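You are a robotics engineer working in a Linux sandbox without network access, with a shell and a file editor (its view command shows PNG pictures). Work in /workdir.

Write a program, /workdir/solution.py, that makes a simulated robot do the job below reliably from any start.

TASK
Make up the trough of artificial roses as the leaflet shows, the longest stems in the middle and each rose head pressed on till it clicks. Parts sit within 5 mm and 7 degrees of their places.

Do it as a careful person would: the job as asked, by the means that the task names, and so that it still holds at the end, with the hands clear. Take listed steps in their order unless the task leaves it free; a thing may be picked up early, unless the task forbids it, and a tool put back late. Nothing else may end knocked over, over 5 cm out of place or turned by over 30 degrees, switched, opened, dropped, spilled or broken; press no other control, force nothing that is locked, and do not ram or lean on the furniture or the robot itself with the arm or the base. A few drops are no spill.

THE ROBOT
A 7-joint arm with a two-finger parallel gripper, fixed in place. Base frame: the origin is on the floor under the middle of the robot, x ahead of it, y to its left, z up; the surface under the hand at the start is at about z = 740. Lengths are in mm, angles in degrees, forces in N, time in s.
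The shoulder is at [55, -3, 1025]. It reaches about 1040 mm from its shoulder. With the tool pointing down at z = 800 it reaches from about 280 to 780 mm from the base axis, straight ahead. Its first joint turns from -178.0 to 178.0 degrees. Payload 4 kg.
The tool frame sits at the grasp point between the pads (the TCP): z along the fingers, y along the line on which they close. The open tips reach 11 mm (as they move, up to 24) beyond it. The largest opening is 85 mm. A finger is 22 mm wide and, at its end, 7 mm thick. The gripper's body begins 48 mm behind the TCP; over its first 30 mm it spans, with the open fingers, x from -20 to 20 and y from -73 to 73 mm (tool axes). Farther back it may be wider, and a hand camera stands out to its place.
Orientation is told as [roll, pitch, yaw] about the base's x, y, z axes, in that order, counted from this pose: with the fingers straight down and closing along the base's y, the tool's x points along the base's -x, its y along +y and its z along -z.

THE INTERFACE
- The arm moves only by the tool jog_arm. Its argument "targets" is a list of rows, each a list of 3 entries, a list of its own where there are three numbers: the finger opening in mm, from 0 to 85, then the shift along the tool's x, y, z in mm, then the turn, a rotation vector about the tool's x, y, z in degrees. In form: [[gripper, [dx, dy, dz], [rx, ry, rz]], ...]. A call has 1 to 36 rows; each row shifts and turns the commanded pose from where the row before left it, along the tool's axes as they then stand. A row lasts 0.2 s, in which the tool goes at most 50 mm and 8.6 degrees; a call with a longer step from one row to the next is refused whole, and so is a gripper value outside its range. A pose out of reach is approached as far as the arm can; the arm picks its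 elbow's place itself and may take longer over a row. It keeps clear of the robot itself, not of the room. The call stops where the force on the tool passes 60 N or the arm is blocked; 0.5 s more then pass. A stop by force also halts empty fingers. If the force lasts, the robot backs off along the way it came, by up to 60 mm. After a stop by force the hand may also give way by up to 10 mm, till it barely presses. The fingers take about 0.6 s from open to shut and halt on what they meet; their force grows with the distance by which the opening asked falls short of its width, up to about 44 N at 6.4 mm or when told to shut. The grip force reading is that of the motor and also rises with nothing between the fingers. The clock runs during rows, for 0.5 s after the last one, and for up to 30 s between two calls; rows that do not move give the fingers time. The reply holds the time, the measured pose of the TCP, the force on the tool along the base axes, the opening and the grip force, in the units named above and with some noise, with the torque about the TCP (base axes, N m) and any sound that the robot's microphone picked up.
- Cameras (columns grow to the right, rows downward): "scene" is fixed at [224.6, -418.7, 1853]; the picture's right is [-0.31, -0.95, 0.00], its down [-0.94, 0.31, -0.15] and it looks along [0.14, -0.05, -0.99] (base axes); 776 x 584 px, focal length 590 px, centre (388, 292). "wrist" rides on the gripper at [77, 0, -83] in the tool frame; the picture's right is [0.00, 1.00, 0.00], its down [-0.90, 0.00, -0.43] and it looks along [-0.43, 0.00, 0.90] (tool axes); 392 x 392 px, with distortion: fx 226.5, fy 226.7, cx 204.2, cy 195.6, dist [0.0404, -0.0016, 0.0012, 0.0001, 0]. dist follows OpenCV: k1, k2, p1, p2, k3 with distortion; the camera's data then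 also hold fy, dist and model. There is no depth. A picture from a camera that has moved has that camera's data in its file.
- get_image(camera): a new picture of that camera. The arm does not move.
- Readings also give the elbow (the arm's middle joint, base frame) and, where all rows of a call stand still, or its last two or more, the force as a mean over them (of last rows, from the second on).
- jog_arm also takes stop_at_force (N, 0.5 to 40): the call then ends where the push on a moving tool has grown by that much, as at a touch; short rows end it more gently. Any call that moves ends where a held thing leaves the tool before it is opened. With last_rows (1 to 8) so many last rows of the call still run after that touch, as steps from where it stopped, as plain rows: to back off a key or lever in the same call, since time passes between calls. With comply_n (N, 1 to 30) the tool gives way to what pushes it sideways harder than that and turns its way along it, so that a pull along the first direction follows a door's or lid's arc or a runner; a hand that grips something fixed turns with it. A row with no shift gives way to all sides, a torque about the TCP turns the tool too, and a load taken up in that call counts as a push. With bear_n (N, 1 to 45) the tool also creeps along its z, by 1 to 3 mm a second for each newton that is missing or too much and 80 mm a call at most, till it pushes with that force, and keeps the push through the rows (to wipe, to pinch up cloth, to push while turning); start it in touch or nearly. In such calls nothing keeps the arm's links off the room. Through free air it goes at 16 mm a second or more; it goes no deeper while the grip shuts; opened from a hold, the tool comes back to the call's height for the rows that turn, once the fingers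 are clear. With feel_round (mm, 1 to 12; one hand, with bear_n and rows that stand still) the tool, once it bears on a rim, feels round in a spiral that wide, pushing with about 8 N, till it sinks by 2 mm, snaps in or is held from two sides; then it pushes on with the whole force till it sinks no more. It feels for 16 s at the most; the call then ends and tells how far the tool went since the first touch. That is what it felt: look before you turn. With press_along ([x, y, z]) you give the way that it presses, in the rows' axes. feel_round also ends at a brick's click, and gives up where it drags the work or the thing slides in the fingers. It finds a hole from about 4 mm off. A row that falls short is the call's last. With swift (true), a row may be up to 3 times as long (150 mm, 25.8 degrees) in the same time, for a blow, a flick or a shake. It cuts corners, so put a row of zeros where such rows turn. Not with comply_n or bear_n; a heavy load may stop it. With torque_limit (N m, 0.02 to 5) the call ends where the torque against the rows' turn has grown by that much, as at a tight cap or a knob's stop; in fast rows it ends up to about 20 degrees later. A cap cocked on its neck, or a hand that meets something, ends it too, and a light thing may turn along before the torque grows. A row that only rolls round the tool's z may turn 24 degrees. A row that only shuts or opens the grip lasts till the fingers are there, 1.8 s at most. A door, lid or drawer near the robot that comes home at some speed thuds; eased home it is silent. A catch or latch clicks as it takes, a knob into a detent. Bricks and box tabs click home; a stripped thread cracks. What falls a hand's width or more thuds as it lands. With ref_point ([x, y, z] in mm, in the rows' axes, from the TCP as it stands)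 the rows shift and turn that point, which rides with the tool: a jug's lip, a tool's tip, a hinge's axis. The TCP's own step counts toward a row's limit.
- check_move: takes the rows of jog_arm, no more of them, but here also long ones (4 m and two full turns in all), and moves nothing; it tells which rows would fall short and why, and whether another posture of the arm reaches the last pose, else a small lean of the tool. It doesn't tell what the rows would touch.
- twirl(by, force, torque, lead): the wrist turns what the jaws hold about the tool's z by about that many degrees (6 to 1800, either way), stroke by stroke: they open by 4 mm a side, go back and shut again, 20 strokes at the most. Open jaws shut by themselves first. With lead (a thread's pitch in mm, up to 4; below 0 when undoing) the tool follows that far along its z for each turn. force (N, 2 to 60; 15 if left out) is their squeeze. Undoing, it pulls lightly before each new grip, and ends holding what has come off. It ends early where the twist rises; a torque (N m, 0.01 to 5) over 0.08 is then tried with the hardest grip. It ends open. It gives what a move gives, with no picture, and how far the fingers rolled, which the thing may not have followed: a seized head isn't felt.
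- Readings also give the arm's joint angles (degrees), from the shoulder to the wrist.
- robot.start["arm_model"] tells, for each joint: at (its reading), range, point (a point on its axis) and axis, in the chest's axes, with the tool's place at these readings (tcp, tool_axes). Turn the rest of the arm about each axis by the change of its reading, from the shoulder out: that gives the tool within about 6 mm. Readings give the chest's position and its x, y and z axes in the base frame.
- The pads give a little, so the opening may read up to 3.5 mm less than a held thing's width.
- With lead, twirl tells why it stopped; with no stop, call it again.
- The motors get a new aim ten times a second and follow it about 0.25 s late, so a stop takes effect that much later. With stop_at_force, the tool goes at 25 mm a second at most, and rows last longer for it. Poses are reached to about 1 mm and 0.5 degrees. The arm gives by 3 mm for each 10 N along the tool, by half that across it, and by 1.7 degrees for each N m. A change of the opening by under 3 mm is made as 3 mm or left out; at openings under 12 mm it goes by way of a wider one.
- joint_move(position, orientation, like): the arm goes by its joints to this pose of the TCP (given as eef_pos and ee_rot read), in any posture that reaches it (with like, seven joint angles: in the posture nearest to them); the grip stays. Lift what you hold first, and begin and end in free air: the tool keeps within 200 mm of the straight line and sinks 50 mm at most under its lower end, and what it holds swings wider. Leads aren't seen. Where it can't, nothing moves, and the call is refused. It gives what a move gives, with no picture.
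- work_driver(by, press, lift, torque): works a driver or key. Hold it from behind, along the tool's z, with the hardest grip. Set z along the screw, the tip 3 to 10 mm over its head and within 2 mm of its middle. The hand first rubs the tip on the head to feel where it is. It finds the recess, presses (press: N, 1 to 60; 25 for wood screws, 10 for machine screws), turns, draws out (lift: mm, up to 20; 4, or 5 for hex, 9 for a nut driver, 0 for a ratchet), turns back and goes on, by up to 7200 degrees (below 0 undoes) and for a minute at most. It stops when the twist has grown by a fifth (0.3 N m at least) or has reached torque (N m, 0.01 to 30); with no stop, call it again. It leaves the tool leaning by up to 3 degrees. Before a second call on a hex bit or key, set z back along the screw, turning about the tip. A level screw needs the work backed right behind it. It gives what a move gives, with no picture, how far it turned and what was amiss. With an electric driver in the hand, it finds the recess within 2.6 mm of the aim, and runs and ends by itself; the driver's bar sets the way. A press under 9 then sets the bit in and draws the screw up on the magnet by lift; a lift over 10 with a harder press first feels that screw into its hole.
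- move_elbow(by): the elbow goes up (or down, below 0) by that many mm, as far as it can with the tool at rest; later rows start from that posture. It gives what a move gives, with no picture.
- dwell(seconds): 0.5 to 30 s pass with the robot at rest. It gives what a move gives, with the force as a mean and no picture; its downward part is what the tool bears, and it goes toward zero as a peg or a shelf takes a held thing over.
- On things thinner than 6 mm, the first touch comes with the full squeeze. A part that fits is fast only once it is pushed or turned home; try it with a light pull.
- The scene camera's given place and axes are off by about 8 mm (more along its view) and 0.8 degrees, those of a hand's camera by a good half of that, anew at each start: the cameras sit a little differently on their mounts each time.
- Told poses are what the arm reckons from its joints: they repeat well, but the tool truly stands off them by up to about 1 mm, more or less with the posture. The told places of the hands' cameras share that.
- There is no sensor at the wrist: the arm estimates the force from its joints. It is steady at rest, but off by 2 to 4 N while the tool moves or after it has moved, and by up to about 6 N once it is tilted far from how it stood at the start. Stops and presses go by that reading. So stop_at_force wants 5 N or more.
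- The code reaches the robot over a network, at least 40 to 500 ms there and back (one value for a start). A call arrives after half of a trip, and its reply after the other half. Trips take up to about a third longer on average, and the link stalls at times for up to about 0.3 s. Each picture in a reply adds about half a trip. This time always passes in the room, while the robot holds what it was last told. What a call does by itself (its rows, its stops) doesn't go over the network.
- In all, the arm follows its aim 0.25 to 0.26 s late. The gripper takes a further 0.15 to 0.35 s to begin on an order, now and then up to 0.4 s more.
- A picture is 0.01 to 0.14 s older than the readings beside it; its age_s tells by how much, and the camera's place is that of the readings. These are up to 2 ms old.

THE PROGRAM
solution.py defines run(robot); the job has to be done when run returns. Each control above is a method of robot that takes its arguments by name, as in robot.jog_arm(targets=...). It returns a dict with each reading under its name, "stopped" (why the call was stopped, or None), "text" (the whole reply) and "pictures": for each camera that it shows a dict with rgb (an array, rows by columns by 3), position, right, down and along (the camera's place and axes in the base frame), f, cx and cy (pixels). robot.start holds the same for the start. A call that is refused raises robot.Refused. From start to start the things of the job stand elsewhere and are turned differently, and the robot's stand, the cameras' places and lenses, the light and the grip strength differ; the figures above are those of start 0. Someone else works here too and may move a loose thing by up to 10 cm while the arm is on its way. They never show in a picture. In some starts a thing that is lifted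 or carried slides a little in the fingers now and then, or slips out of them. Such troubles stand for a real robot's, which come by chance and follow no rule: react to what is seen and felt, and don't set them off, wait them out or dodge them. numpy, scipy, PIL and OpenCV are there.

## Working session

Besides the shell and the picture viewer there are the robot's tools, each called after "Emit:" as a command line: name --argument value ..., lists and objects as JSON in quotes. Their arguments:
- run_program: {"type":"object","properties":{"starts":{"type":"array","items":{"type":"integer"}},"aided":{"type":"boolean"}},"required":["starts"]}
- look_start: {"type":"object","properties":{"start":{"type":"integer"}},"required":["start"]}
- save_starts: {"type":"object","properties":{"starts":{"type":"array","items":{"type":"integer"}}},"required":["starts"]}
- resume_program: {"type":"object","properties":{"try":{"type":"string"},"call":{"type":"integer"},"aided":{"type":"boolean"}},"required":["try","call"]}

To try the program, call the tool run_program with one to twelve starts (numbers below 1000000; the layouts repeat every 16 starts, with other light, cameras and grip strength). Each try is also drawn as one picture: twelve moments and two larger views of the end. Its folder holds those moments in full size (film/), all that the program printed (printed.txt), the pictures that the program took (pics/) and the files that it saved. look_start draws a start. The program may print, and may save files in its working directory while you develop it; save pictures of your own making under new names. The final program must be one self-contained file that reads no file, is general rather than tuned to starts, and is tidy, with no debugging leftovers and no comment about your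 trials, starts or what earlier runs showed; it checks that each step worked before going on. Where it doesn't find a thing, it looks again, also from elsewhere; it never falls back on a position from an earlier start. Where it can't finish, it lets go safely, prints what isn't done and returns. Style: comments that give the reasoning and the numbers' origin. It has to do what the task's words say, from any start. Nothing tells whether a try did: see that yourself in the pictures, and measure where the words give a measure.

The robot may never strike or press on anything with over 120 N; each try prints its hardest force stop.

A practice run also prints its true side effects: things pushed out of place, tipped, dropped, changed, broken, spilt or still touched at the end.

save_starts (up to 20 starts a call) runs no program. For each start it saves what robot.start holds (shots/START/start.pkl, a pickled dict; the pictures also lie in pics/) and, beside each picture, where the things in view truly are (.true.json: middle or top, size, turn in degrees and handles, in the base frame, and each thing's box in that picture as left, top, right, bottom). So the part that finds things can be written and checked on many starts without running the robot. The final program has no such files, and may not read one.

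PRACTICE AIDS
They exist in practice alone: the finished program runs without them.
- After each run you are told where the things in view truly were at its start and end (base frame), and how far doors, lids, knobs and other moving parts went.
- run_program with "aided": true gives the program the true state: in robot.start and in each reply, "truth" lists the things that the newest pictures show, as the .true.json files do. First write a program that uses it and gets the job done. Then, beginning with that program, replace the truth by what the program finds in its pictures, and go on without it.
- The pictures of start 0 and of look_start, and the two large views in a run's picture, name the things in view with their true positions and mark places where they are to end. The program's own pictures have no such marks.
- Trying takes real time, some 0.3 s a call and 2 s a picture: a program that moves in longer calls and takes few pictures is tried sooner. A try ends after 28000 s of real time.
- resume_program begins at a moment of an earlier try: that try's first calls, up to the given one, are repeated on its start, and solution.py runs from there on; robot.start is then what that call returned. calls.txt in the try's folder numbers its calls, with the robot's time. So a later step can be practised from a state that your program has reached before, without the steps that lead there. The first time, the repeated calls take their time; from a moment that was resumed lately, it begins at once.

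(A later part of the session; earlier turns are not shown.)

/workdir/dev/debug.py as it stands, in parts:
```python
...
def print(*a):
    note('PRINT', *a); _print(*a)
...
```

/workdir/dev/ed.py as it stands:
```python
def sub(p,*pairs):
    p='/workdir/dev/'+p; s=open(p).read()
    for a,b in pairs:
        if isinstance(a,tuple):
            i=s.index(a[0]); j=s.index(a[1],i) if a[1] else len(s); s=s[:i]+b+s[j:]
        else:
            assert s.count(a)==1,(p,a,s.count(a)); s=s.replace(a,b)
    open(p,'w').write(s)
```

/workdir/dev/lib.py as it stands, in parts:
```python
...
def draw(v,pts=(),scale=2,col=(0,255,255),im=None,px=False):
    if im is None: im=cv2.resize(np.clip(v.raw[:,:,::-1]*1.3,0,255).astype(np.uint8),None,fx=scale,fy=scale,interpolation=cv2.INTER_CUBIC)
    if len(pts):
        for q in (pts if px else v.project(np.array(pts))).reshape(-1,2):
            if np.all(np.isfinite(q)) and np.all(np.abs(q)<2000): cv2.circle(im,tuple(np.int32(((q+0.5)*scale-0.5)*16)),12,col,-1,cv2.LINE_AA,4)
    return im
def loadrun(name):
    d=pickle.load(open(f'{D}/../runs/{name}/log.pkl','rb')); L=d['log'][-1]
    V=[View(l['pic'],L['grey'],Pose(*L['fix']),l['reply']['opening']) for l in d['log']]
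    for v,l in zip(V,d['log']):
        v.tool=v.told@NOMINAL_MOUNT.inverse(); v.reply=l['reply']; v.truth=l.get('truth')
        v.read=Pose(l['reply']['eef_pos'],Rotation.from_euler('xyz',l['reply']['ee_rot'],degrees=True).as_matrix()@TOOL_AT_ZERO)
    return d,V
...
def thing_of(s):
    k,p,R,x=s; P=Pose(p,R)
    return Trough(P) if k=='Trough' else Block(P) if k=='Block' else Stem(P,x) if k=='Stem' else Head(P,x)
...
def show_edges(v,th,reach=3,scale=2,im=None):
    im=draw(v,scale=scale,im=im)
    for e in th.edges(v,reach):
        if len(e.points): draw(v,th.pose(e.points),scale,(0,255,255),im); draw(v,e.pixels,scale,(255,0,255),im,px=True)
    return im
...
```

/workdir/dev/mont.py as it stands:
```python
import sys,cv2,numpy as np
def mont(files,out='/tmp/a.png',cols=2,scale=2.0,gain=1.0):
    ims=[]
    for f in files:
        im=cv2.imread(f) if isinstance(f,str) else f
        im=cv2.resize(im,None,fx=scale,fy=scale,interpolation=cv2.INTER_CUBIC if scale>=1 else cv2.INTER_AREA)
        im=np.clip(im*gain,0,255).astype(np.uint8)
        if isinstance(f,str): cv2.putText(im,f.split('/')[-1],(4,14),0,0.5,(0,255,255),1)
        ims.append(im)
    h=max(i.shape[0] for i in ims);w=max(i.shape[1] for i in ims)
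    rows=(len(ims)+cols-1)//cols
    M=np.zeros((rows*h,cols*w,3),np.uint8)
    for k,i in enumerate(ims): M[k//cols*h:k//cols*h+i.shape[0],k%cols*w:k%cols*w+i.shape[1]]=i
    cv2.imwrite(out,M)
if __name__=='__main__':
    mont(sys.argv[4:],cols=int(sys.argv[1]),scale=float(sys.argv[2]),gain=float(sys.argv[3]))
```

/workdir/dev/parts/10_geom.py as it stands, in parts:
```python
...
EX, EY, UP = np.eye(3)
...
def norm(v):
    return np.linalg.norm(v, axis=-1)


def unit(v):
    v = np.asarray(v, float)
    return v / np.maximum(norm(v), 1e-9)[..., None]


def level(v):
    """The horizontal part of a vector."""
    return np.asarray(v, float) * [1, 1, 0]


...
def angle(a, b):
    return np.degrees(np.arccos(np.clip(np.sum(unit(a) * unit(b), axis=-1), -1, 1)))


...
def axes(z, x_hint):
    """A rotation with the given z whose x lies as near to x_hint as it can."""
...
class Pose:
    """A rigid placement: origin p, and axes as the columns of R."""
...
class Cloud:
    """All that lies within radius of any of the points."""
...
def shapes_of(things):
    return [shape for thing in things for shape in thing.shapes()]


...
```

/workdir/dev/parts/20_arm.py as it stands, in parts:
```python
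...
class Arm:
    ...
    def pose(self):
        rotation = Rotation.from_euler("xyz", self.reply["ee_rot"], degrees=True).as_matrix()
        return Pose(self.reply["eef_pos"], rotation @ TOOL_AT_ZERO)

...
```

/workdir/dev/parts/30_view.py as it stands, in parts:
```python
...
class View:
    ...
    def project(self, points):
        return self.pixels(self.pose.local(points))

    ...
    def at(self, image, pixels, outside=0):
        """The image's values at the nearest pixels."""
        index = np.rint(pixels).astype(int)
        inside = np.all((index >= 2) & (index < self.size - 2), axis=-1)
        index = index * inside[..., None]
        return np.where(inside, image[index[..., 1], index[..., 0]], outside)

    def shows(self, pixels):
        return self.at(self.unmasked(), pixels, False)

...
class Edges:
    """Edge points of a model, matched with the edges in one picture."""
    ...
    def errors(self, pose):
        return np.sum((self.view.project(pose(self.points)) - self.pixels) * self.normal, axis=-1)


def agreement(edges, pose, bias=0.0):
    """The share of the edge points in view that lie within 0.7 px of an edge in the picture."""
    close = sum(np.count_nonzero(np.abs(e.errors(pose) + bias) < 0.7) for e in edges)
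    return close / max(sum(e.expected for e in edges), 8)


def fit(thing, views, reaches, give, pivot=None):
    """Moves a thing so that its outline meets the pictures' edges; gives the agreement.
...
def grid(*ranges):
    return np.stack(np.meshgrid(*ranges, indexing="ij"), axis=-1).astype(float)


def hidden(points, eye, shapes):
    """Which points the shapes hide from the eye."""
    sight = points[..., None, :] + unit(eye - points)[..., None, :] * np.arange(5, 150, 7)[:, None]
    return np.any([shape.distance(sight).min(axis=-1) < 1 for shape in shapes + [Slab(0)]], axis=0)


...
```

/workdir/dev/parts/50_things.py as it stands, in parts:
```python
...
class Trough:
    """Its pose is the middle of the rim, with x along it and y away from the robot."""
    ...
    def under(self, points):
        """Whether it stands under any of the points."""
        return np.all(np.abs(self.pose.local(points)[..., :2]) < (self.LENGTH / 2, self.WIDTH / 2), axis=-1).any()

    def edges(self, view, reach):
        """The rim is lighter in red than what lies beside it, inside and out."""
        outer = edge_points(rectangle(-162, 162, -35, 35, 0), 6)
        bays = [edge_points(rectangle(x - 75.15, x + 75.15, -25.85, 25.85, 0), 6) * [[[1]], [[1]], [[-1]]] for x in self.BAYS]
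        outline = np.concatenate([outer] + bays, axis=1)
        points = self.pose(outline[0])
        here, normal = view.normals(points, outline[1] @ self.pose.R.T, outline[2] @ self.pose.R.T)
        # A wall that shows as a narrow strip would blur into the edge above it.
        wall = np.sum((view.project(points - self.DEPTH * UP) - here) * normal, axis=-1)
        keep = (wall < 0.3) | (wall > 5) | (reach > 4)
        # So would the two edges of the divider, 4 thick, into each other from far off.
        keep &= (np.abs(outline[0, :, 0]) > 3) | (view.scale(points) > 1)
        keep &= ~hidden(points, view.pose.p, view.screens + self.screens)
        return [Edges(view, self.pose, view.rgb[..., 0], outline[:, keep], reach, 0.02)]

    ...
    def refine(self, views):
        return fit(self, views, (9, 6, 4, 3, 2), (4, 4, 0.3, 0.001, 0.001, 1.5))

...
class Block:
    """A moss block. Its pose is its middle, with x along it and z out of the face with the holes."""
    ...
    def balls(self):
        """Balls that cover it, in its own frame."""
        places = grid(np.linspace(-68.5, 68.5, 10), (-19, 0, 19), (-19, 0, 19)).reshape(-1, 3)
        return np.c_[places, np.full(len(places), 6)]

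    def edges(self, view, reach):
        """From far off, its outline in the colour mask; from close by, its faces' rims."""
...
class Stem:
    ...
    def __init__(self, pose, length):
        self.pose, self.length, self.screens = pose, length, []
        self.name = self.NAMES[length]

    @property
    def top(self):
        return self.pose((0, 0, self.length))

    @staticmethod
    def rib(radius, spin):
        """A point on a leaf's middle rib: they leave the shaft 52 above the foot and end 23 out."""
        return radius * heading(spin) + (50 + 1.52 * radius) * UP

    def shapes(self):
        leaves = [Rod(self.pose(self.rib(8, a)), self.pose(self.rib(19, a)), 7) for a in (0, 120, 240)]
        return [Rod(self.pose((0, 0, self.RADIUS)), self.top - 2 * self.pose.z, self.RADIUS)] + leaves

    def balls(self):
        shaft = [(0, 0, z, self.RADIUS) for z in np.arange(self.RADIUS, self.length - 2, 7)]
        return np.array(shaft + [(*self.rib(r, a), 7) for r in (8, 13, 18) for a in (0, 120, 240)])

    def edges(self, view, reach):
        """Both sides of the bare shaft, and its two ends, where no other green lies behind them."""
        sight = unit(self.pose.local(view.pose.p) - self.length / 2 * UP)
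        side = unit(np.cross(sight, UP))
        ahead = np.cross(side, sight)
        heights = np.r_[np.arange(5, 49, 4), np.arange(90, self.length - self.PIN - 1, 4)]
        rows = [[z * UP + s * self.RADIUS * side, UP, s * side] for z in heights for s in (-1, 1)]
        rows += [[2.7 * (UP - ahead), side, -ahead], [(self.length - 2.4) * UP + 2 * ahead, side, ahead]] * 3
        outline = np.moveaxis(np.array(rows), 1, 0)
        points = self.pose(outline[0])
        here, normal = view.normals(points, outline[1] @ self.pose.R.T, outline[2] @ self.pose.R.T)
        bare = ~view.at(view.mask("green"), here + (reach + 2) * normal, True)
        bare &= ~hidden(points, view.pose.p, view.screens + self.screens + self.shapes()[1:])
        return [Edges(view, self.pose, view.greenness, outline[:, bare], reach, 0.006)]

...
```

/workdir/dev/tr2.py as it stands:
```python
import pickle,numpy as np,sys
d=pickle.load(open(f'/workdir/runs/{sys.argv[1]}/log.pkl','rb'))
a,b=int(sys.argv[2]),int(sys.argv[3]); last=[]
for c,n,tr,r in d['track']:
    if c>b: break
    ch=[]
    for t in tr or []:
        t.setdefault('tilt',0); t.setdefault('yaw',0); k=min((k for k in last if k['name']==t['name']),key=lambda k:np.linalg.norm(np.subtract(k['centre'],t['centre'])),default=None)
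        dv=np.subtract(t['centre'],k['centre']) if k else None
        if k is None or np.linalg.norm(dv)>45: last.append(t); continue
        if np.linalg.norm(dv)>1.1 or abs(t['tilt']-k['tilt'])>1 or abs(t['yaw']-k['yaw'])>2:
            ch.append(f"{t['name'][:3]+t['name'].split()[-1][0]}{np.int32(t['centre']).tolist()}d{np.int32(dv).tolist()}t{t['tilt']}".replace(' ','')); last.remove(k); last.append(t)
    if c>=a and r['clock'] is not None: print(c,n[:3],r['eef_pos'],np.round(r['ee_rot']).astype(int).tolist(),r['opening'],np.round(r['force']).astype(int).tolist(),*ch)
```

```bash
cd /workdir && cat > /tmp/e.py <<'E'
import sys; sys.path.insert(0,'/workdir/dev')
from ed import sub
sub('parts/50_things.py',
('''    @staticmethod
    def traces(witnesses, table, solids):''',
'''    def refine_lean(self, views, hole):
        """Fits one that stands in the hole with that bottom; gives 0 unless it shows well from two sides.

        A slight jolt swings it by its 2 degrees of play, so every lean is tried first: at the right
        one, the shaft is greener than what lies beside it.
        """
        pivot = Pose(hole + Block.HOLE_DEPTH / 2 * UP)
        ways = unit(grid(*[np.radians(np.arange(-2.75, 2.8, 0.25))] * 2, [1]).reshape(-1, 3))
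        heights = np.arange(90, self.length - self.PIN, 3) - Block.HOLE_DEPTH / 2
        shafts, scores = pivot.p + ways[:, None] * heights[:, None], 0
        for view in views:
            side = unit(np.cross(hole - view.pose.p, UP))
            seen = ~hidden(pivot(heights[:, None] * UP), view.pose.p, view.screens + self.screens)
            inner, outer = (view.at(view.greenness, view.project(shafts + np.multiply.outer((-r, r), side)[:, None, None]))
                            for r in (self.RADIUS - 1.3, self.RADIUS + 1.3))
            scores += (np.clip(inner - outer, -0.05, 0.05) * seen).sum(axis=(0, 2))
        way = ways[scores.argmax()]
        self.pose = Pose(pivot.p - Block.HOLE_DEPTH / 2 * way, axes(way, self.pose.x))
        agreed = fit(self, views, (3, 3, 2, 2), (1, 1, 0.3, 1.5, 1.5, 0.001), pivot)
        sides = [level(view.pose.p - hole) for view in views
                 if np.count_nonzero(np.abs(self.edges(view, 2)[0].errors(self.pose)) < 1) > 5]
        return agreed * any(20 < angle(a, b) < 160 for a in sides for b in sides)

    @staticmethod
    def traces(witnesses, table, solids):'''))
E
python3 /tmp/e.py
cat > dev/ltest.py <<'E'
"""replay of the stem measure before a press: old against refine_lean"""
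import sys; sys.path.insert(0,'/workdir/dev')
from lib import *
for run in sys.argv[1:]:
    d,V=loadrun(run); out=[]
    for k,f in enumerate(d['fits']):
        if 'before' not in f or f['before'][0][0]!='Stem' or len(f['views'])!=2: continue
        b=thing_of(f['before'][0]); sc=[thing_of(s) for s in f['scene']]; tr=sc[0]
        if not tr.under(b.pose.p) or b.pose.z[2]<0.9 or V[f['views'][0]].reply['opening']>46: continue
        holes=[tr.pose((Trough.BAYS[n//3]+Block.HOLES[n%3],0,50-Trough.DEPTH-Block.HOLE_DEPTH)) for n in range(6)]
        hole=min(holes,key=lambda h:norm(h-b.pose.p))
        b.screens=shapes_of([t for t in sc if norm(t.pose.p-b.pose.p)>0.01])
        vs=[V[n] for n in f['views']]; q=b.refine_lean(vs,hole)
        a=thing_of(f['after'][0]) if 'after' in f else None
        cnt=[int(np.count_nonzero(np.abs(b.edges(v,2)[0].errors(b.pose))<1)) for v in vs]
        out.append(f"{k}:q{q:.2f} d{norm(a.top-b.top) if a else -1:.1f} t{angle(b.pose.z,UP):.1f} {cnt[0]},{cnt[1]}")
    print(run[-2:],' | '.join(out))
E
python3 dev/ltest.py $(ls runs | grep "024_\|021_")
```

```text
18 
19 
20 
22 59:q0.83 d0.2 t0.6 7,8 | 65:q0.00 d4.4 t1.7 0,8 | 73:q0.70 d0.2 t1.6 7,9 | 79:q0.76 d0.5 t0.3 14,16 | 85:q0.00 d0.1 t0.5 4,19 | 91:q0.83 d0.2 t0.6 29,26 | 97:q0.85 d0.2 t0.2 29,27
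23 
24 
25 
26 
28 
29 60:q0.59 d2.0 t1.6 6,8 | 66:q0.00 d2.7 t0.9 2,7 | 72:q0.88 d0.1 t0.1 24,19 | 78:q0.84 d0.1 t0.1 13,19 | 84:q0.85 d0.1 t0.3 27,13 | 92:q0.00 d7.5 t1.3 28,2 | 96:q0.84 d7.2 t1.8 27,27 | 100:q0.00 d1.5 t0.7 4,22 | 104:q0.00 d-1.0 t3.1 4,17 | 105:q0.86 d2.8 t0.2 35,30 | 109:q0.80 d0.9 t1.2 29,18
30 
31 80:q0.85 d0.8 t1.7 9,8 | 86:q0.86 d0.5 t1.0 11,11 | 92:q0.87 d0.2 t0.7 22,23 | 98:q0.90 d0.2 t0.4 19,21 | 104:q0.93 d-1.0 t0.4 24,18 | 105:q0.82 d0.3 t0.7 21,37 | 113:q0.00 d-1.0 t4.0 3,1 | 114:q0.00 d-1.0 t1.0 1,15 | 122:q0.00 d-1.0 t2.2 13,5 | 123:q0.78 d1.0 t2.4 31,14 | 127:q0.49 d-1.0 t1.8 8,15 | 128:q0.82 d0.6 t1.9 26,39 | 132:q0.00 d-1.0 t1.3 5,12 | 133:q0.85 d0.7 t2.3 25,39 | 137:q0.00 d-1.0 t2.6 2,16 | 138:q0.12 d-1.0 t4.6 7,6 | 146:q0.00 d-1.0 t3.3 4,7 | 147:q0.00 d-1.0 t2.5 2,30
32 58:q0.00 d0.9 t1.4 4,8 | 64:q0.68 d1.0 t1.2 9,8 | 70:q0.00 d0.7 t0.1 5,23 | 76:q0.82 d0.3 t1.1 13,18 | 82:q0.85 d0.2 t0.5 16,30 | 91:q0.00 d1.9 t0.9 3,20
33 56:q0.00 d1.2 t1.3 5,5 | 62:q0.00 d3.8 t2.3 0,8 | 68:q0.81 d0.6 t0.9 25,16 | 74:q0.84 d0.2 t0.5 17,13 | 80:q0.88 d0.2 t0.2 27,11 | 86:q0.87 d0.1 t0.4 34,26
34 58:q0.89 d0.2 t0.1 9,9 | 64:q0.00 d0.2 t0.9 12,3 | 70:q0.00 d0.2 t0.5 23,4 | 76:q0.88 d0.2 t0.3 18,19 | 82:q0.87 d0.2 t0.1 26,28 | 88:q0.85 d0.2 t1.3 22,19
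35 63:q0.00 d0.1 t0.7 8,13 | 69:q0.00 d0.4 t0.5 0,13 | 73:q0.00 d0.2 t0.8 5,13 | 79:q0.86 d0.1 t0.7 7,15 | 85:q0.85 d0.2 t0.1 22,13 | 91:q0.92 d0.2 t0.5 14,34 | 97:q0.00 d0.4 t0.6 32,34
36 60:q0.00 d0.4 t0.3 7,5 | 66:q0.00 d0.3 t1.3 6,5 | 72:q0.88 d0.6 t0.3 16,22 | 78:q0.90 d5.1 t0.4 10,21 | 82:q0.80 d5.5 t0.2 11,18
37 80:q0.00 d1.5 t0.8 7,4 | 86:q0.00 d1.1 t1.9 5,11 | 92:q0.00 d0.1 t0.2 17,5 | 98:q0.00 d0.1 t0.6 3,13 | 104:q0.76 d0.5 t1.2 10,22 | 110:q0.78 d0.5 t0.5 23,21
38 58:q0.00 d1.3 t1.0 11,0 | 64:q0.90 d0.5 t1.5 8,8 | 70:q0.80 d0.4 t0.2 14,19 | 76:q0.00 d4.8 t1.1 3,14 | 82:q0.84 d0.2 t0.3 24,32 | 88:q0.66 d0.7 t0.2 27,16
39 57:q0.75 d0.6 t1.4 10,9 | 63:q0.86 d0.8 t1.0 9,9 | 69:q0.80 d0.5 t0.2 16,23 | 75:q0.80 d0.5 t0.3 15,21 | 81:q0.94 d0.1 t0.6 16,33 | 87:q0.77 d1.6 t0.6 27,12
40 62:q0.77 d0.5 t0.8 7,10 | 68:q0.00 d6.4 t2.2 1,5 | 72:q0.00 d0.5 t0.9 0,6 | 78:q0.77 d0.5 t0.4 16,8 | 84:q0.95 d0.1 t0.8 17,19 | 90:q0.82 d0.2 t0.2 27,29 | 96:q0.86 d0.4 t1.3 21,16
41 56:q0.86 d0.3 t0.3 11,10 | 62:q0.76 d0.5 t1.4 9,10 | 68:q0.83 d0.5 t0.6 15,20 | 74:q0.00 d0.1 t0.7 3,28 | 80:q0.88 d5.2 t0.5 22,21 | 84:q0.94 d10.4 t0.6 27,24 | 92:q0.81 d0.1 t1.8 22,31 | 98:q0.73 d0.1 t1.4 26,24
42 58:q0.90 d0.2 t1.4 10,9 | 64:q0.75 d0.2 t1.6 7,8 | 70:q0.82 d0.1 t0.3 6,28 | 80:q0.00 d-1.0 t4.1 2,0 | 81:q0.00 d-1.0 t3.7 3,8 | 89:q0.79 d0.1 t1.9 17,18 | 95:q0.00 d8.1 t2.8 0,32 | 101:q0.86 d0.1 t0.1 28,21
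44 85:q0.00 d1.6 t1.3 5,10 | 91:q0.94 d0.2 t1.4 9,8 | 97:q0.90 d0.4 t0.6 15,21 | 103:q0.87 d0.8 t0.7 13,7 | 109:q0.87 d0.1 t0.3 13,32 | 115:q0.93 d0.2 t0.5 32,14
```

```bash
cd /workdir && cat > /tmp/a.py <<'E'
import sys; sys.path.insert(0,'/workdir/dev')
from lib import *
ims=[]
for run,ks in (('024_start33',(56,62)),('024_start40',(68,)),('024_start42',(80,95)),('024_start38',(58,76)),('024_start35',(69,97)),('024_start32',(91,))):
    d,V=loadrun(run)
    for k in ks:
        f=d['fits'][k]; b=thing_of(f['before'][0]); sc=[thing_of(s) for s in f['scene']]; tr=sc[0]
        holes=[tr.pose((Trough.BAYS[n//3]+Block.HOLES[n%3],0,50-Trough.DEPTH-Block.HOLE_DEPTH)) for n in range(6)]
        hole=min(holes,key=lambda h:norm(h-b.pose.p))
        b.screens=shapes_of([t for t in sc if norm(t.pose.p-b.pose.p)>0.01])
        vs=[V[n] for n in f['views']]; q=b.refine_lean(vs,hole)
        for v in vs:
            im=show_edges(v,b,2,3); c=np.clip(v.project(b.pose((0,0,b.length-20))),55,392-55)*3; x,y=int(c[0]),int(c[1])
            im=im[y-165:y+165,x-165:x+165].copy(); cv2.putText(im,f'{run[-2:]} {k}',(3,14),0,0.5,(0,255,255)); ims.append(im)
mont(ims,cols=5,scale=1)
E
python3 /tmp/a.py
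```

```text
(no output)
```

View /tmp/a.png

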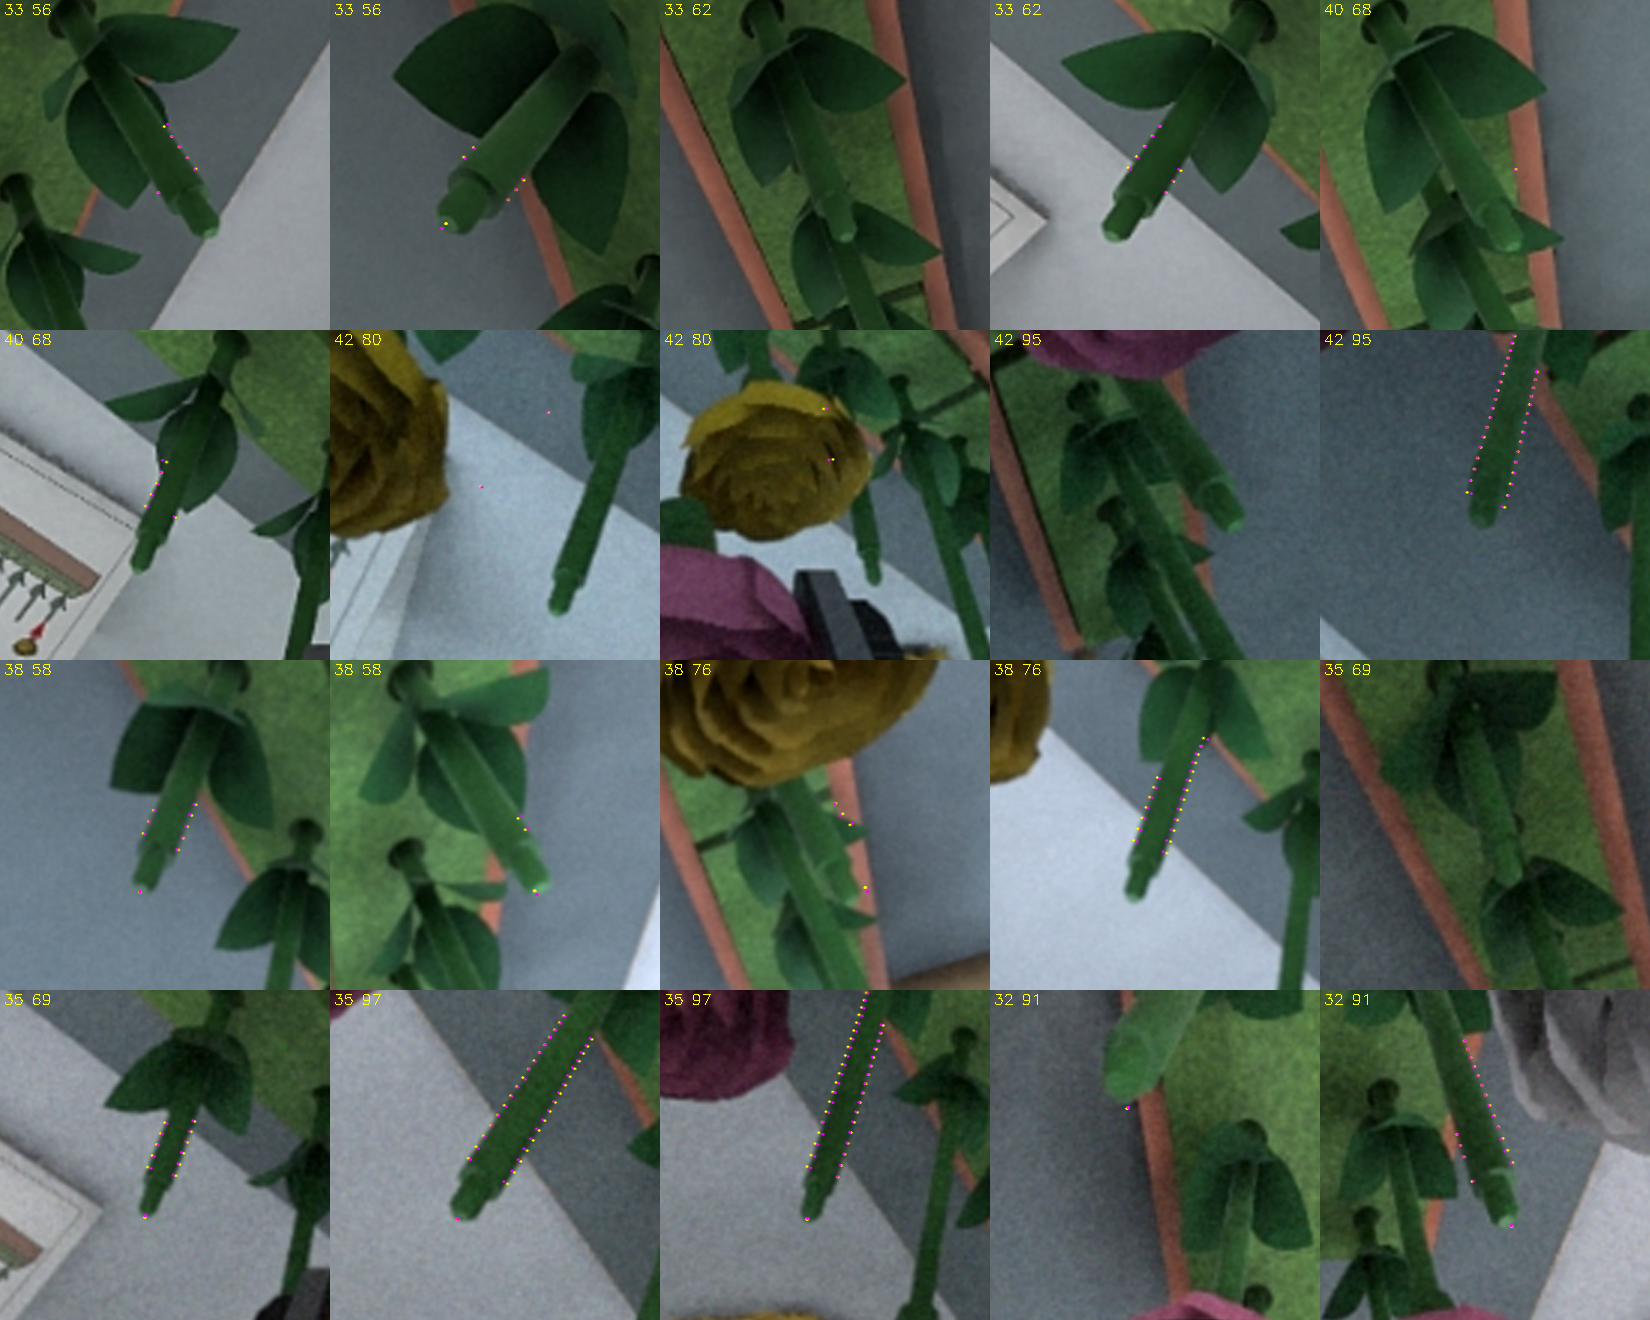

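```bash
cd /workdir && grep -n "" runs/024_start42/notes.txt | sed -n '/measure 70 /,/measure 89 /p' | cut -c1-170 | grep -v "^[0-9]*: " | head -50; python3 dev/tr2.py 024_start42 440 530 | grep "d\[" | cut -c1-220 | grep -v "pinh[^ ]*$" | head -30
```

```text
153:[440|p111] measure 70 [110, 111] medium stem err[1.6 3.5 0.8] t0.6/0 q0.82 moved 1.3
154:[444|p112] jog_arm stopped in row 8: the force on the tool changed by as much as was asked; the commanded pose now lies on the row's line, as far along as the tool go
155:[444|p112] lower left 5.8 force [-0.7  0.8  1.3]
156:[447|p112] jog_arm None [-0.  2. 18.] [538.9, -19.2, 953.7] 43.6 ['heard: snap']
157:[453|p113] bloom [113] pink rose head err[ 0.5  0.2 -0.9] t0.0/0 True
158:[453|p113] ===== press_head 4 clock 715.1
159:[453|p113] grip pink rose head 0.0 (array([ 2.,  0., 37.]), 25) (62,) 0.0s
160:[458|p115] measure 71 [114, 115] pink rose head err[ 6.2  2.3 -0.2] t0.0/0 q0.50 moved 6.3
161:[458|p115] grip pink rose head 0.0 (array([ 2.,  0., 37.]), 25) (62,) 0.0s
162:[461|p116] measure FAILED 72 [114, 115, 116, 116, 116] pink rose head err[ 6.2  2.3 -0.2] t0.0/0
163:[461|p116] PRINT Setback: the pink rose head is not where it was.
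164:[487|p126] measure 73 [117, 118, 119, 120, 121, 122, 123, 124, 125, 126] trough [ 536.  -125.9  772. ] t0.0 q0.71 moved 27.0
165:[494|p129] survey table 739.8 missing [] 
172:[494|p129] ===== press_head 4 clock 764.0
173:[494|p129] grip pink rose head 0.0 (array([-1., -1., 37.]), 25) (62,) 0.0s
174:[503|p131] measure 75 [130, 131] pink rose head err[ 0.3  0.  -0.2] t0.0/0 q0.84 moved 1.2
175:[503|p131] grip pink rose head 0.0 (array([-1., -1., 37.]), 25) (62,) 0.0s
176:[507|p132] measure 76 [130, 131, 132, 132, 132] pink rose head err[-0.2  0.2 -0.2] t0.0/0 q0.89 moved 0.5
177:[514|p133] gauge 77 pink rose head err[-0.2  0.2 -0.2] t0.4/0 q1.00 tip moved [0.2 0.1 0.4] [-0.1 -0.   0. ]
178:[516|p134] gauge 78 pink rose head err[ 0.3  0.  -0.7] t0.2/0 q0.77 tip moved [0.1 0.1 0.3] [-0. -0.  0.]
179:[516|p134] measure 79 [133, 134] trough err[ -0.7 -25.9   0.1] t0.0/0 q0.71 moved 0.3
180:[516|p134] measure FAILED 80 [133, 134] medium stem err[ -5.4 -26.6   0.6] t1.6/2
181:[520|p136] measure FAILED 81 [135, 136] medium stem err[ -5.4 -26.6   0.6] t1.6/2
182:[520|p136] PRINT Setback: the medium stem is not where it was.
183:[527|p137] lower left -0.4 force [ 0.3  0.3 -0.7]
184:[558|p148] measure 82 [139, 140, 141, 142, 143, 144, 145, 146, 147, 148] trough [535.8 -99.7 772. ] t0.0 q0.78 moved 26.2
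185:[568|p151] survey table 739.8 missing [] 
190:[568|p151] ===== press_head 4 clock 866.3
191:[568|p151] grip pink rose head 0.0 (array([ 1.,  2., 37.]), 25) (62,) 0.0s
192:[573|p153] measure 84 [152, 153] pink rose head err[-1.3 -0.2 -0.2] t0.0/0 q0.80 moved 0.9
193:[573|p153] grip pink rose head 0.0 (array([ 1.,  2., 37.]), 25) (62,) 0.0s
194:[577|p154] measure 85 [152, 153, 154, 154, 154] pink rose head err[-0.3 -0.  -0.2] t0.0/0 q0.82 moved 1.0
195:[584|p155] gauge 86 pink rose head err[ 0.3 -0.5 -0. ] t0.2/0 q1.00 tip moved [0.  0.1 0.2] [-0.1 -0.   0. ]
196:[587|p156] gauge 87 pink rose head err[-0.5 -0.1 -0.6] t0.2/0 q0.77 tip moved [-0.1 -0.  -0.1] [ 0.  0. -0.]
197:[587|p156] measure 88 [155, 156] trough err[-0.4 -0.4 -0. ] t0.0/0 q0.67 moved 1.0
198:[587|p156] measure 89 [155, 156] medium stem err[-4.  -0.8  0.5] t1.7/2 q0.79 moved 0.7
449 jog [537.2, -20.2, 952.5] [0, -25, -120] 54.0 [0, 0, 0] meds[535,-26,850]d[-1,-1,0]t0
```

```bash
cd /workdir && cat > /tmp/e.py <<'E'
import sys; sys.path.insert(0,'/workdir/dev')
from ed import sub
sub('parts/50_things.py',
('''        """The rim is lighter in red than what lies beside it, inside and out."""''',
 '''        """The rim's long edges and its cross edges. It is lighter in red than what lies beside it, inside and out."""'''),
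('''        return [Edges(view, self.pose, view.rgb[..., 0], outline[:, keep], reach, 0.02)]''',
 '''        return [Edges(view, self.pose, view.rgb[..., 0], outline[:, keep & (outline[1, :, k] != 0)], reach, 0.02) for k in (0, 1)]'''))
E
python3 /tmp/e.py
cat > /tmp/b.py <<'E'
import sys; sys.path.insert(0,'/workdir/dev')
from lib import *
rows=[]
for run in sys.argv[1:]:
    d,V=loadrun(run)
    for k,f in enumerate(d['fits']):
        if 'after' not in f or f['before'][0][0]!='Trough': continue
        t=thing_of(f['after'][0]); sc=[thing_of(s) for s in f['scene']]; t.screens=shapes_of(sc[1:])
        vs=[V[n] for n in f['views']]
        # held thing
        for v,n in zip(vs,f['views']):
            g=[g for g in d['fits'] if 'in_hand' in g and g['views']==[n]]
            if g:
                h=thing_of(g[0]['held'][0]); v.screens=[Cloud((v.tool@Pose(*g[0]['in_hand']))(h.balls()[:,:3]),11)]
        E=[t.edges(v,2) for v in vs]
        rows.append((agreement([e[1] for e in E],t.pose),agreement([e[0] for e in E],t.pose),sum(e[1].expected for e in E),len(vs),run[-2:],k))
rows.sort()
for r in rows[:22]: print('%.2f %.2f'%r[:2],*r[2:])
print(len(rows),np.percentile([r[0] for r in rows],[5,25,50,75]))
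E
python3 /tmp/b.py $(ls runs | grep 024_)
```

```text
0.04 0.79 23 2 42 79
0.07 0.79 76 10 42 73
0.25 0.72 8 2 37 103
0.25 0.82 5 2 33 67
0.35 0.68 31 2 44 84
0.38 0.69 6 2 37 74
0.38 0.74 8 2 32 90
0.38 0.85 3 2 38 75
0.38 0.87 4 2 37 62
0.38 0.90 5 2 35 56
0.38 0.98 4 2 33 38
0.38 0.98 7 2 37 48
0.38 0.98 13 2 36 42
0.39 1.00 28 2 34 27
0.42 0.93 12 2 32 40
0.44 0.94 16 2 32 27
0.45 0.74 11 2 41 83
0.46 0.86 35 2 37 25
0.46 0.62 13 2 41 91
0.48 0.90 23 2 33 55
0.50 0.73 7 2 39 68
0.50 0.76 4 2 42 38
293 [0.42916667 0.63157895 0.82352941 0.94444444]
```

```bash
cd /workdir && cat > /tmp/e.py <<'E'
import sys; sys.path.insert(0,'/workdir/dev')
from ed import sub
sub('parts/30_view.py',
('''def hidden(points, eye, shapes):
    """Which points the shapes hide from the eye."""
    sight = points[..., None, :] + unit(eye - points)[..., None, :] * np.arange(5, 150, 7)[:, None]''',
'''def hidden(points, eye, shapes, reach=150):
    """Which points the shapes within reach of them hide from the eye."""
    sight = points[..., None, :] + unit(eye - points)[..., None, :] * np.arange(5, reach, 7)[:, None]'''))
sub('parts/50_things.py',
('''        return fit(self, views, (9, 6, 4, 3, 2), (4, 4, 0.3, 0.001, 0.001, 1.5))''',
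'''        """The long edges would fit anywhere along it, so a fair share of the cross edges has to fit too."""
        agreed = fit(self, views, (9, 6, 4, 3, 2), (4, 4, 0.3, 0.001, 0.001, 1.5))
        return min(agreed, 0.28 + agreement([self.edges(view, 2)[1] for view in views], self.pose))'''),
('''        self.name = self.NAMES[length]
''','''        self.name, self.planted = self.NAMES[length], False
'''),
('''        heights = np.r_[np.arange(5, 49, 4), np.arange(90, self.length - self.PIN - 1, 4)]
        rows = [[z * UP + s * self.RADIUS * side, UP, s * side] for z in heights for s in (-1, 1)]
''','''        shoulder = self.length - self.PIN
        sizes = [(z, self.RADIUS) for z in np.r_[5:49:4, 90:shoulder - 1:4]]
        if self.planted:                        # then only its upper end shows, but from close by
            sizes = [(z, self.RADIUS) for z in range(86, shoulder, 2)] + [(shoulder + z, 2.2) for z in range(3, 9)]
        rows = [[z * UP + s * radius * side, UP, s * side] for z, radius in sizes for s in (-1, 1)]
'''),
('''        heights = np.arange(90, self.length - self.PIN, 3) - Block.HOLE_DEPTH / 2
        shafts, scores = pivot.p + ways[:, None] * heights[:, None], 0
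        for view in views:
            side = unit(np.cross(hole - view.pose.p, UP))
            seen = ~hidden(pivot(heights[:, None] * UP), view.pose.p, view.screens + self.screens)
            inner, outer = (view.at(view.greenness, view.project(shafts + np.multiply.outer((-r, r), side)[:, None, None]))
                            for r in (self.RADIUS - 1.3, self.RADIUS + 1.3))
            scores += (np.clip(inner - outer, -0.05, 0.05) * seen).sum(axis=(0, 2))
        way = ways[scores.argmax()]
        self.pose = Pose(pivot.p - Block.HOLE_DEPTH / 2 * way, axes(way, self.pose.x))
''','''        heights = np.arange(90, self.length - 2, 2)[:, None]
        radii = np.where(heights < self.length - self.PIN, self.RADIUS, 2.2)
        shafts, scores = pivot.p + ways[:, None] * (heights - Block.HOLE_DEPTH / 2), 0
        for view in views:
            sides = np.multiply.outer((-1, 1), unit(np.cross(hole - view.pose.p, UP)))[:, None, None]
            seen = ~hidden(hole + heights * UP, view.pose.p, view.screens + self.screens)
            inner, outer = (view.at(view.greenness, view.project(shafts + sides * (radii + by))) for by in (-1.3, 1.3))
            scores += (np.clip(inner - outer, -0.05, 0.05) * seen).sum(axis=(0, 2))
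        way = ways[scores.argmax()]
        self.pose, self.planted = Pose(pivot.p - Block.HOLE_DEPTH / 2 * way, axes(way, self.pose.x)), True
'''),
('''errors(self.pose)) < 1) > 5]''','''errors(self.pose)) < 1) > 9]'''))
E
python3 /tmp/e.py; python3 dev/ltest.py $(ls runs | grep "024_")
```

```text
32 58:q0.82 d0.9 t1.1 26,27 | 64:q0.80 d1.0 t1.0 32,30 | 70:q0.00 d1.7 t0.4 5,50 | 76:q0.86 d0.8 t0.7 31,40 | 82:q0.84 d0.3 t0.3 43,78 | 91:q0.74 d0.4 t1.6 10,40
33 56:q0.80 d0.9 t0.8 25,24 | 62:q0.00 d0.2 t0.7 0,37 | 68:q0.91 d0.4 t0.6 62,46 | 74:q0.82 d0.1 t0.2 43,33 | 80:q0.87 d0.1 t0.2 66,37 | 86:q0.91 d0.1 t0.2 83,67
34 58:q0.84 d0.7 t0.2 28,28 | 64:q0.87 d2.2 t1.0 29,13 | 70:q0.00 d1.6 t0.2 53,9 | 76:q0.90 d0.3 t0.3 48,48 | 82:q0.89 d0.1 t0.2 71,70 | 88:q0.92 d0.3 t1.2 55,53
35 63:q0.00 d0.5 t0.7 16,38 | 69:q0.00 d0.2 t0.6 0,37 | 73:q0.76 d1.7 t0.1 17,34 | 79:q0.85 d0.9 t0.2 18,32 | 85:q0.84 d0.5 t0.0 54,35 | 91:q0.84 d0.2 t0.2 36,80 | 97:q0.00 d1.4 t0.2 70,84
36 60:q0.80 d1.1 t0.2 22,22 | 66:q0.81 d1.3 t0.7 19,31 | 72:q0.88 d0.5 t0.2 44,59 | 78:q0.90 d4.9 t0.3 33,46 | 82:q0.88 d5.4 t0.2 34,48
37 80:q0.92 d1.5 t0.6 28,22 | 86:q0.76 d1.4 t0.9 24,28 | 92:q0.89 d0.1 t0.3 46,15 | 98:q0.81 d0.3 t0.5 20,32 | 104:q0.82 d0.7 t0.7 36,47 | 110:q0.83 d0.3 t0.3 60,52
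38 58:q0.86 d1.2 t0.5 31,13 | 64:q0.86 d1.4 t0.8 29,26 | 70:q0.89 d0.4 t0.1 41,52 | 76:q0.00 d2.1 t0.2 6,50 | 82:q0.89 d0.3 t0.1 61,78 | 88:q0.74 d1.0 t0.1 69,43
39 57:q0.88 d0.5 t1.2 30,25 | 63:q0.89 d1.0 t0.8 25,36 | 69:q0.86 d0.5 t0.2 44,52 | 75:q0.87 d0.4 t0.2 40,51 | 81:q0.94 d0.1 t0.4 47,76 | 87:q0.84 d1.1 t0.2 69,32
40 62:q0.85 d0.9 t0.6 29,32 | 68:q0.00 d5.1 t1.5 8,25 | 72:q0.00 d3.8 t1.6 6,6 | 78:q0.91 d0.6 t0.2 46,28 | 84:q0.86 d0.4 t0.6 43,38 | 90:q0.87 d0.3 t0.1 69,75 | 96:q0.89 d0.2 t1.5 53,45
41 56:q0.87 d0.9 t0.2 33,32 | 62:q0.84 d0.6 t0.8 32,32 | 68:q0.89 d0.3 t0.4 43,55 | 74:q0.85 d1.4 t0.2 20,59 | 80:q0.90 d5.0 t0.3 58,55 | 84:q0.95 d10.7 t0.3 66,59 | 92:q0.85 d0.2 t1.8 60,74 | 98:q0.77 d0.3 t1.6 62,61
42 58:q0.86 d0.7 t0.9 29,31 | 64:q0.79 d0.9 t0.9 23,31 | 70:q0.91 d0.3 t0.1 24,68 | 80:q0.00 d-1.0 t3.0 3,4 | 81:q0.21 d-1.0 t3.3 14,21 | 89:q0.86 d0.1 t1.9 44,50 | 95:q0.84 d0.8 t0.2 24,70 | 101:q0.90 d0.2 t0.2 69,56
44 85:q0.92 d1.3 t0.9 21,36 | 91:q0.80 d1.0 t0.7 27,24 | 97:q0.89 d0.3 t0.4 42,52 | 103:q0.87 d0.8 t0.5 38,24 | 109:q0.88 d0.1 t0.3 36,79 | 115:q0.92 d0.3 t0.6 78,37
```

```bash
cd /workdir && cat dev/trial_drop.py; cat > /tmp/a.py <<'E'
import sys; sys.path.insert(0,'/workdir/dev')
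from lib import *
for run in ('019_start3','020_start3','024_start36'):
    d,V=loadrun(run); seen={}
    for n,v in enumerate(V):
        for t in v.truth or []:
            if 'head' in t['name'] and t['centre'][2]<780: seen.setdefault((t['name'][:5],*np.round(np.array(t['centre'])/4).astype(int)*4,t['tilt']),[]).append(n)
    for k,ns in seen.items(): print(run,[str(x) for x in k],ns[0],ns[-1],len(ns))
    print(len(V))
E
python3 /tmp/a.py; grep -n "" runs/020_start3/notes.txt | tail -30 | cut -c1-150
```

```text
sc, hand, arm, eye = job.scene, job.hand, job.arm, job.eye
K = sc.trough.pose
spots = [(-130,-110,40),(-20,-160,80),(90,-110,130),(-130,-170,200),(110,-170,170),(-20,-95,230)]
for (u,v,h), head in zip(spots, list(sc.loose)):
    ends = spins(level(K((u,v,0))) + (749+h)*UP)
    hand.pick(head, head.grips, ends)
    end = hand.choose_end(head, hand.in_hand, ends)[1]
    arm.travel(end @ hand.in_hand.inverse(), sc.shapes())
    arm.grip(70); hand.held = arm.load = None
    arm.follow([arm.aim]*8)
    arm.line(arm.aim.shifted(40*UP))
arm.grip(OPEN)
sc.withdraw()
low = sc.roomy() + [Slab(sc.table+205)]
for u in (-100, 80):
    eye.triple(level(K((u,-130,0)))+760*UP, 340, (0,12), low)
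eye.triple(level(K((0,-130,0)))+760*UP, 500, (12,22), low)
T = {}
for L in LOG[-9:]:
    for t in L['truth']:
        if 'head' in t['name'] and all(norm(np.subtract(t['centre'], o)) > 10 for o in T): T[tuple(t['centre'])] = t
for c, t in T.items():
    n = len(LOG)
    try: eye.around(4, np.array(c, float), 230, (20, 35), sc.roomy())
    except Setback as e: print(e)
    print(t['name'], K.local(np.array(c,float)).round(), t['tilt'], n)
019_start3 ['yello', '224', '-560', '768', '57'] 107 176 70
177
020_start3 ['pink ', '496', '-316', '772', '0'] 3 50 48
020_start3 ['yello', '384', '-360', '772', '0'] 6 50 45
020_start3 ['white', '340', '-472', '772', '0'] 9 50 42
020_start3 ['yello', '448', '-292', '768', '57'] 12 50 39
020_start3 ['pink ', '288', '-444', '772', '0'] 15 50 36
020_start3 ['white', '444', '-436', '772', '90'] 18 50 33
51
024_start36 ['pink ', '192', '-468', '772', '180'] 127 215 89
216
1:[380|p1] measure 0 [0, 1] pink rose head err[-0.2 -1.1 -0.6] t0.0/0 q1.00 moved 0.7
2:[380|p1] grip pink rose head 0.0 (array([ 2.,  1., 37.]), 25) (62,) 0.0s
3:[384|p2] measure 1 [0, 1, 2, 2, 2] pink rose head err[-0.3 -0.6 -0.6] t0.0/0 q0.89 moved 0.5
4:[402|p4] measure 2 [3, 4] yellow rose head err[ 0.1 -0.3 -0.6] t0.0/0 q1.00 moved 3.2
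5:[402|p4] grip yellow rose head 7.0 (array([ 1.,  0., 37.]), 18) (62,) 0.0s
6:[406|p5] measure 3 [3, 4, 5, 5, 5] yellow rose head err[ 0.1 -0.2 -0.6] t0.0/0 q1.00 moved 0.1
7:[412|p5] jog_arm None [ 1. -2. -1.] [385.2, -358.1, 864.7] 69.9 ['heard: thud']
8:[423|p7] measure 4 [6, 7] white rose head err[ 0.5 -0.2 -0.6] t0.0/0 q1.00 moved 2.3
9:[423|p7] grip white rose head 0.0 (array([ 2.,  0., 37.]), 25) (62,) 0.0s
10:[427|p8] measure 5 [6, 7, 8, 8, 8] white rose head err[ 0.5 -0.  -0.6] t0.0/0 q0.99 moved 0.2
11:[433|p8] jog_arm None [-1. -1.  0.] [344.9, -472.4, 915.5] 69.9 ['heard: thud']
12:[443|p10] measure 6 [9, 10] yellow rose head err[-0.3 -0.8 -0.6] t0.0/0 q1.00 moved 1.4
13:[443|p10] grip yellow rose head 0.0 (array([ 1.,  2., 37.]), 25) (62,) 0.0s
14:[447|p11] measure 7 [9, 10, 11, 11, 11] yellow rose head err[-0.3 -0.7 -0.6] t0.0/0 q1.00 moved 0.1
15:[454|p11] jog_arm None [ 1. -1.  0.] [456.6, -272.8, 986.0] 69.9 ['heard: thud']
16:[463|p13] measure 8 [12, 13] pink rose head err[-0.6 -0.7 -0.6] t0.0/0 q0.98 moved 3.1
17:[463|p13] grip pink rose head 0.0 (array([ 2.,  1., 37.]), 25) (62,) 0.0s
18:[466|p14] measure 9 [12, 13, 14, 14, 14] pink rose head err[-0.6 -0.8 -0.6] t0.0/0 q0.95 moved 0.1
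19:[472|p14] jog_arm None [-1.  1.  1.] [289.6, -442.9, 955.2] 69.9 ['heard: thud']
20:[479|p16] measure 10 [15, 16] white rose head err[-0.3 -0.6 -0.6] t0.0/0 q1.00 moved 2.4
21:[479|p16] grip white rose head 0.0 (array([ 2.,  0., 37.]), 25) (62,) 0.0s
22:[482|p17] measure 11 [15, 16, 17, 17, 17] white rose head err[-0.3 -0.7 -0.6] t0.0/0 q1.00 moved 0.1
23:[488|p17] jog_arm None [-0. -1.  0.] [433.9, -403.6, 1015.8] 69.9 ['heard: thud']
24:[521|p30] PRINT yellow rose head [ -22. -160.  -25.] 0 27
25:[533|p34] PRINT pink rose head [-130. -110.  -25.] 0 31
26:[544|p38] PRINT white rose head [ -6. -65. -25.] 90 35
27:[554|p42] PRINT white rose head [  92. -111.  -25.] 0 39
28:[563|p46] PRINT pink rose head [ 107. -169.  -25.] 0 43
29:[575|p50] PRINT yellow rose head [-111. -164.  -30.] 57 47
```

```bash
cd /workdir && cat > /tmp/a.py <<'E'
import sys; sys.path.insert(0,'/workdir/dev')
from lib import *
ims=[]
def crop(v,c,h=45,s=3):
    im=draw(v,scale=s); q=np.clip(v.project(np.array(c,float)),h,392-h)*s; x,y=int(q[0]),int(q[1]); return im[y-h*s:y+h*s,x-h*s:x+h*s].copy()
d,V=loadrun('020_start3')
for c,ns in (((444,-436,771),(21,24,35,36,37,38)),((448,-292,767),(21,24,47,48,49,50)),((340,-472,771),(21,24,39,40,41,42))):
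    ims+=[crop(V[n],c) for n in ns]
d,V=loadrun('024_start36')
ns=[n for n in range(127,216) if V[n].shows(V[n].project(np.array([194,-467,771.]))) and norm(V[n].pose.p-(194,-467,771))<400]
print(ns); ims+=[crop(V[n],(194,-467,771)) for n in ns[:12:2]]
mont(ims,cols=6,scale=1)
E
python3 /tmp/a.py
```

```text
[138, 139, 140, 141, 142, 143, 144, 145, 157, 158, 159, 160, 161, 173, 174, 175, 176, 177, 189, 190, 191, 192, 193, 194, 195, 196, 197, 198, 199, 211, 212, 213, 214, 215]
```

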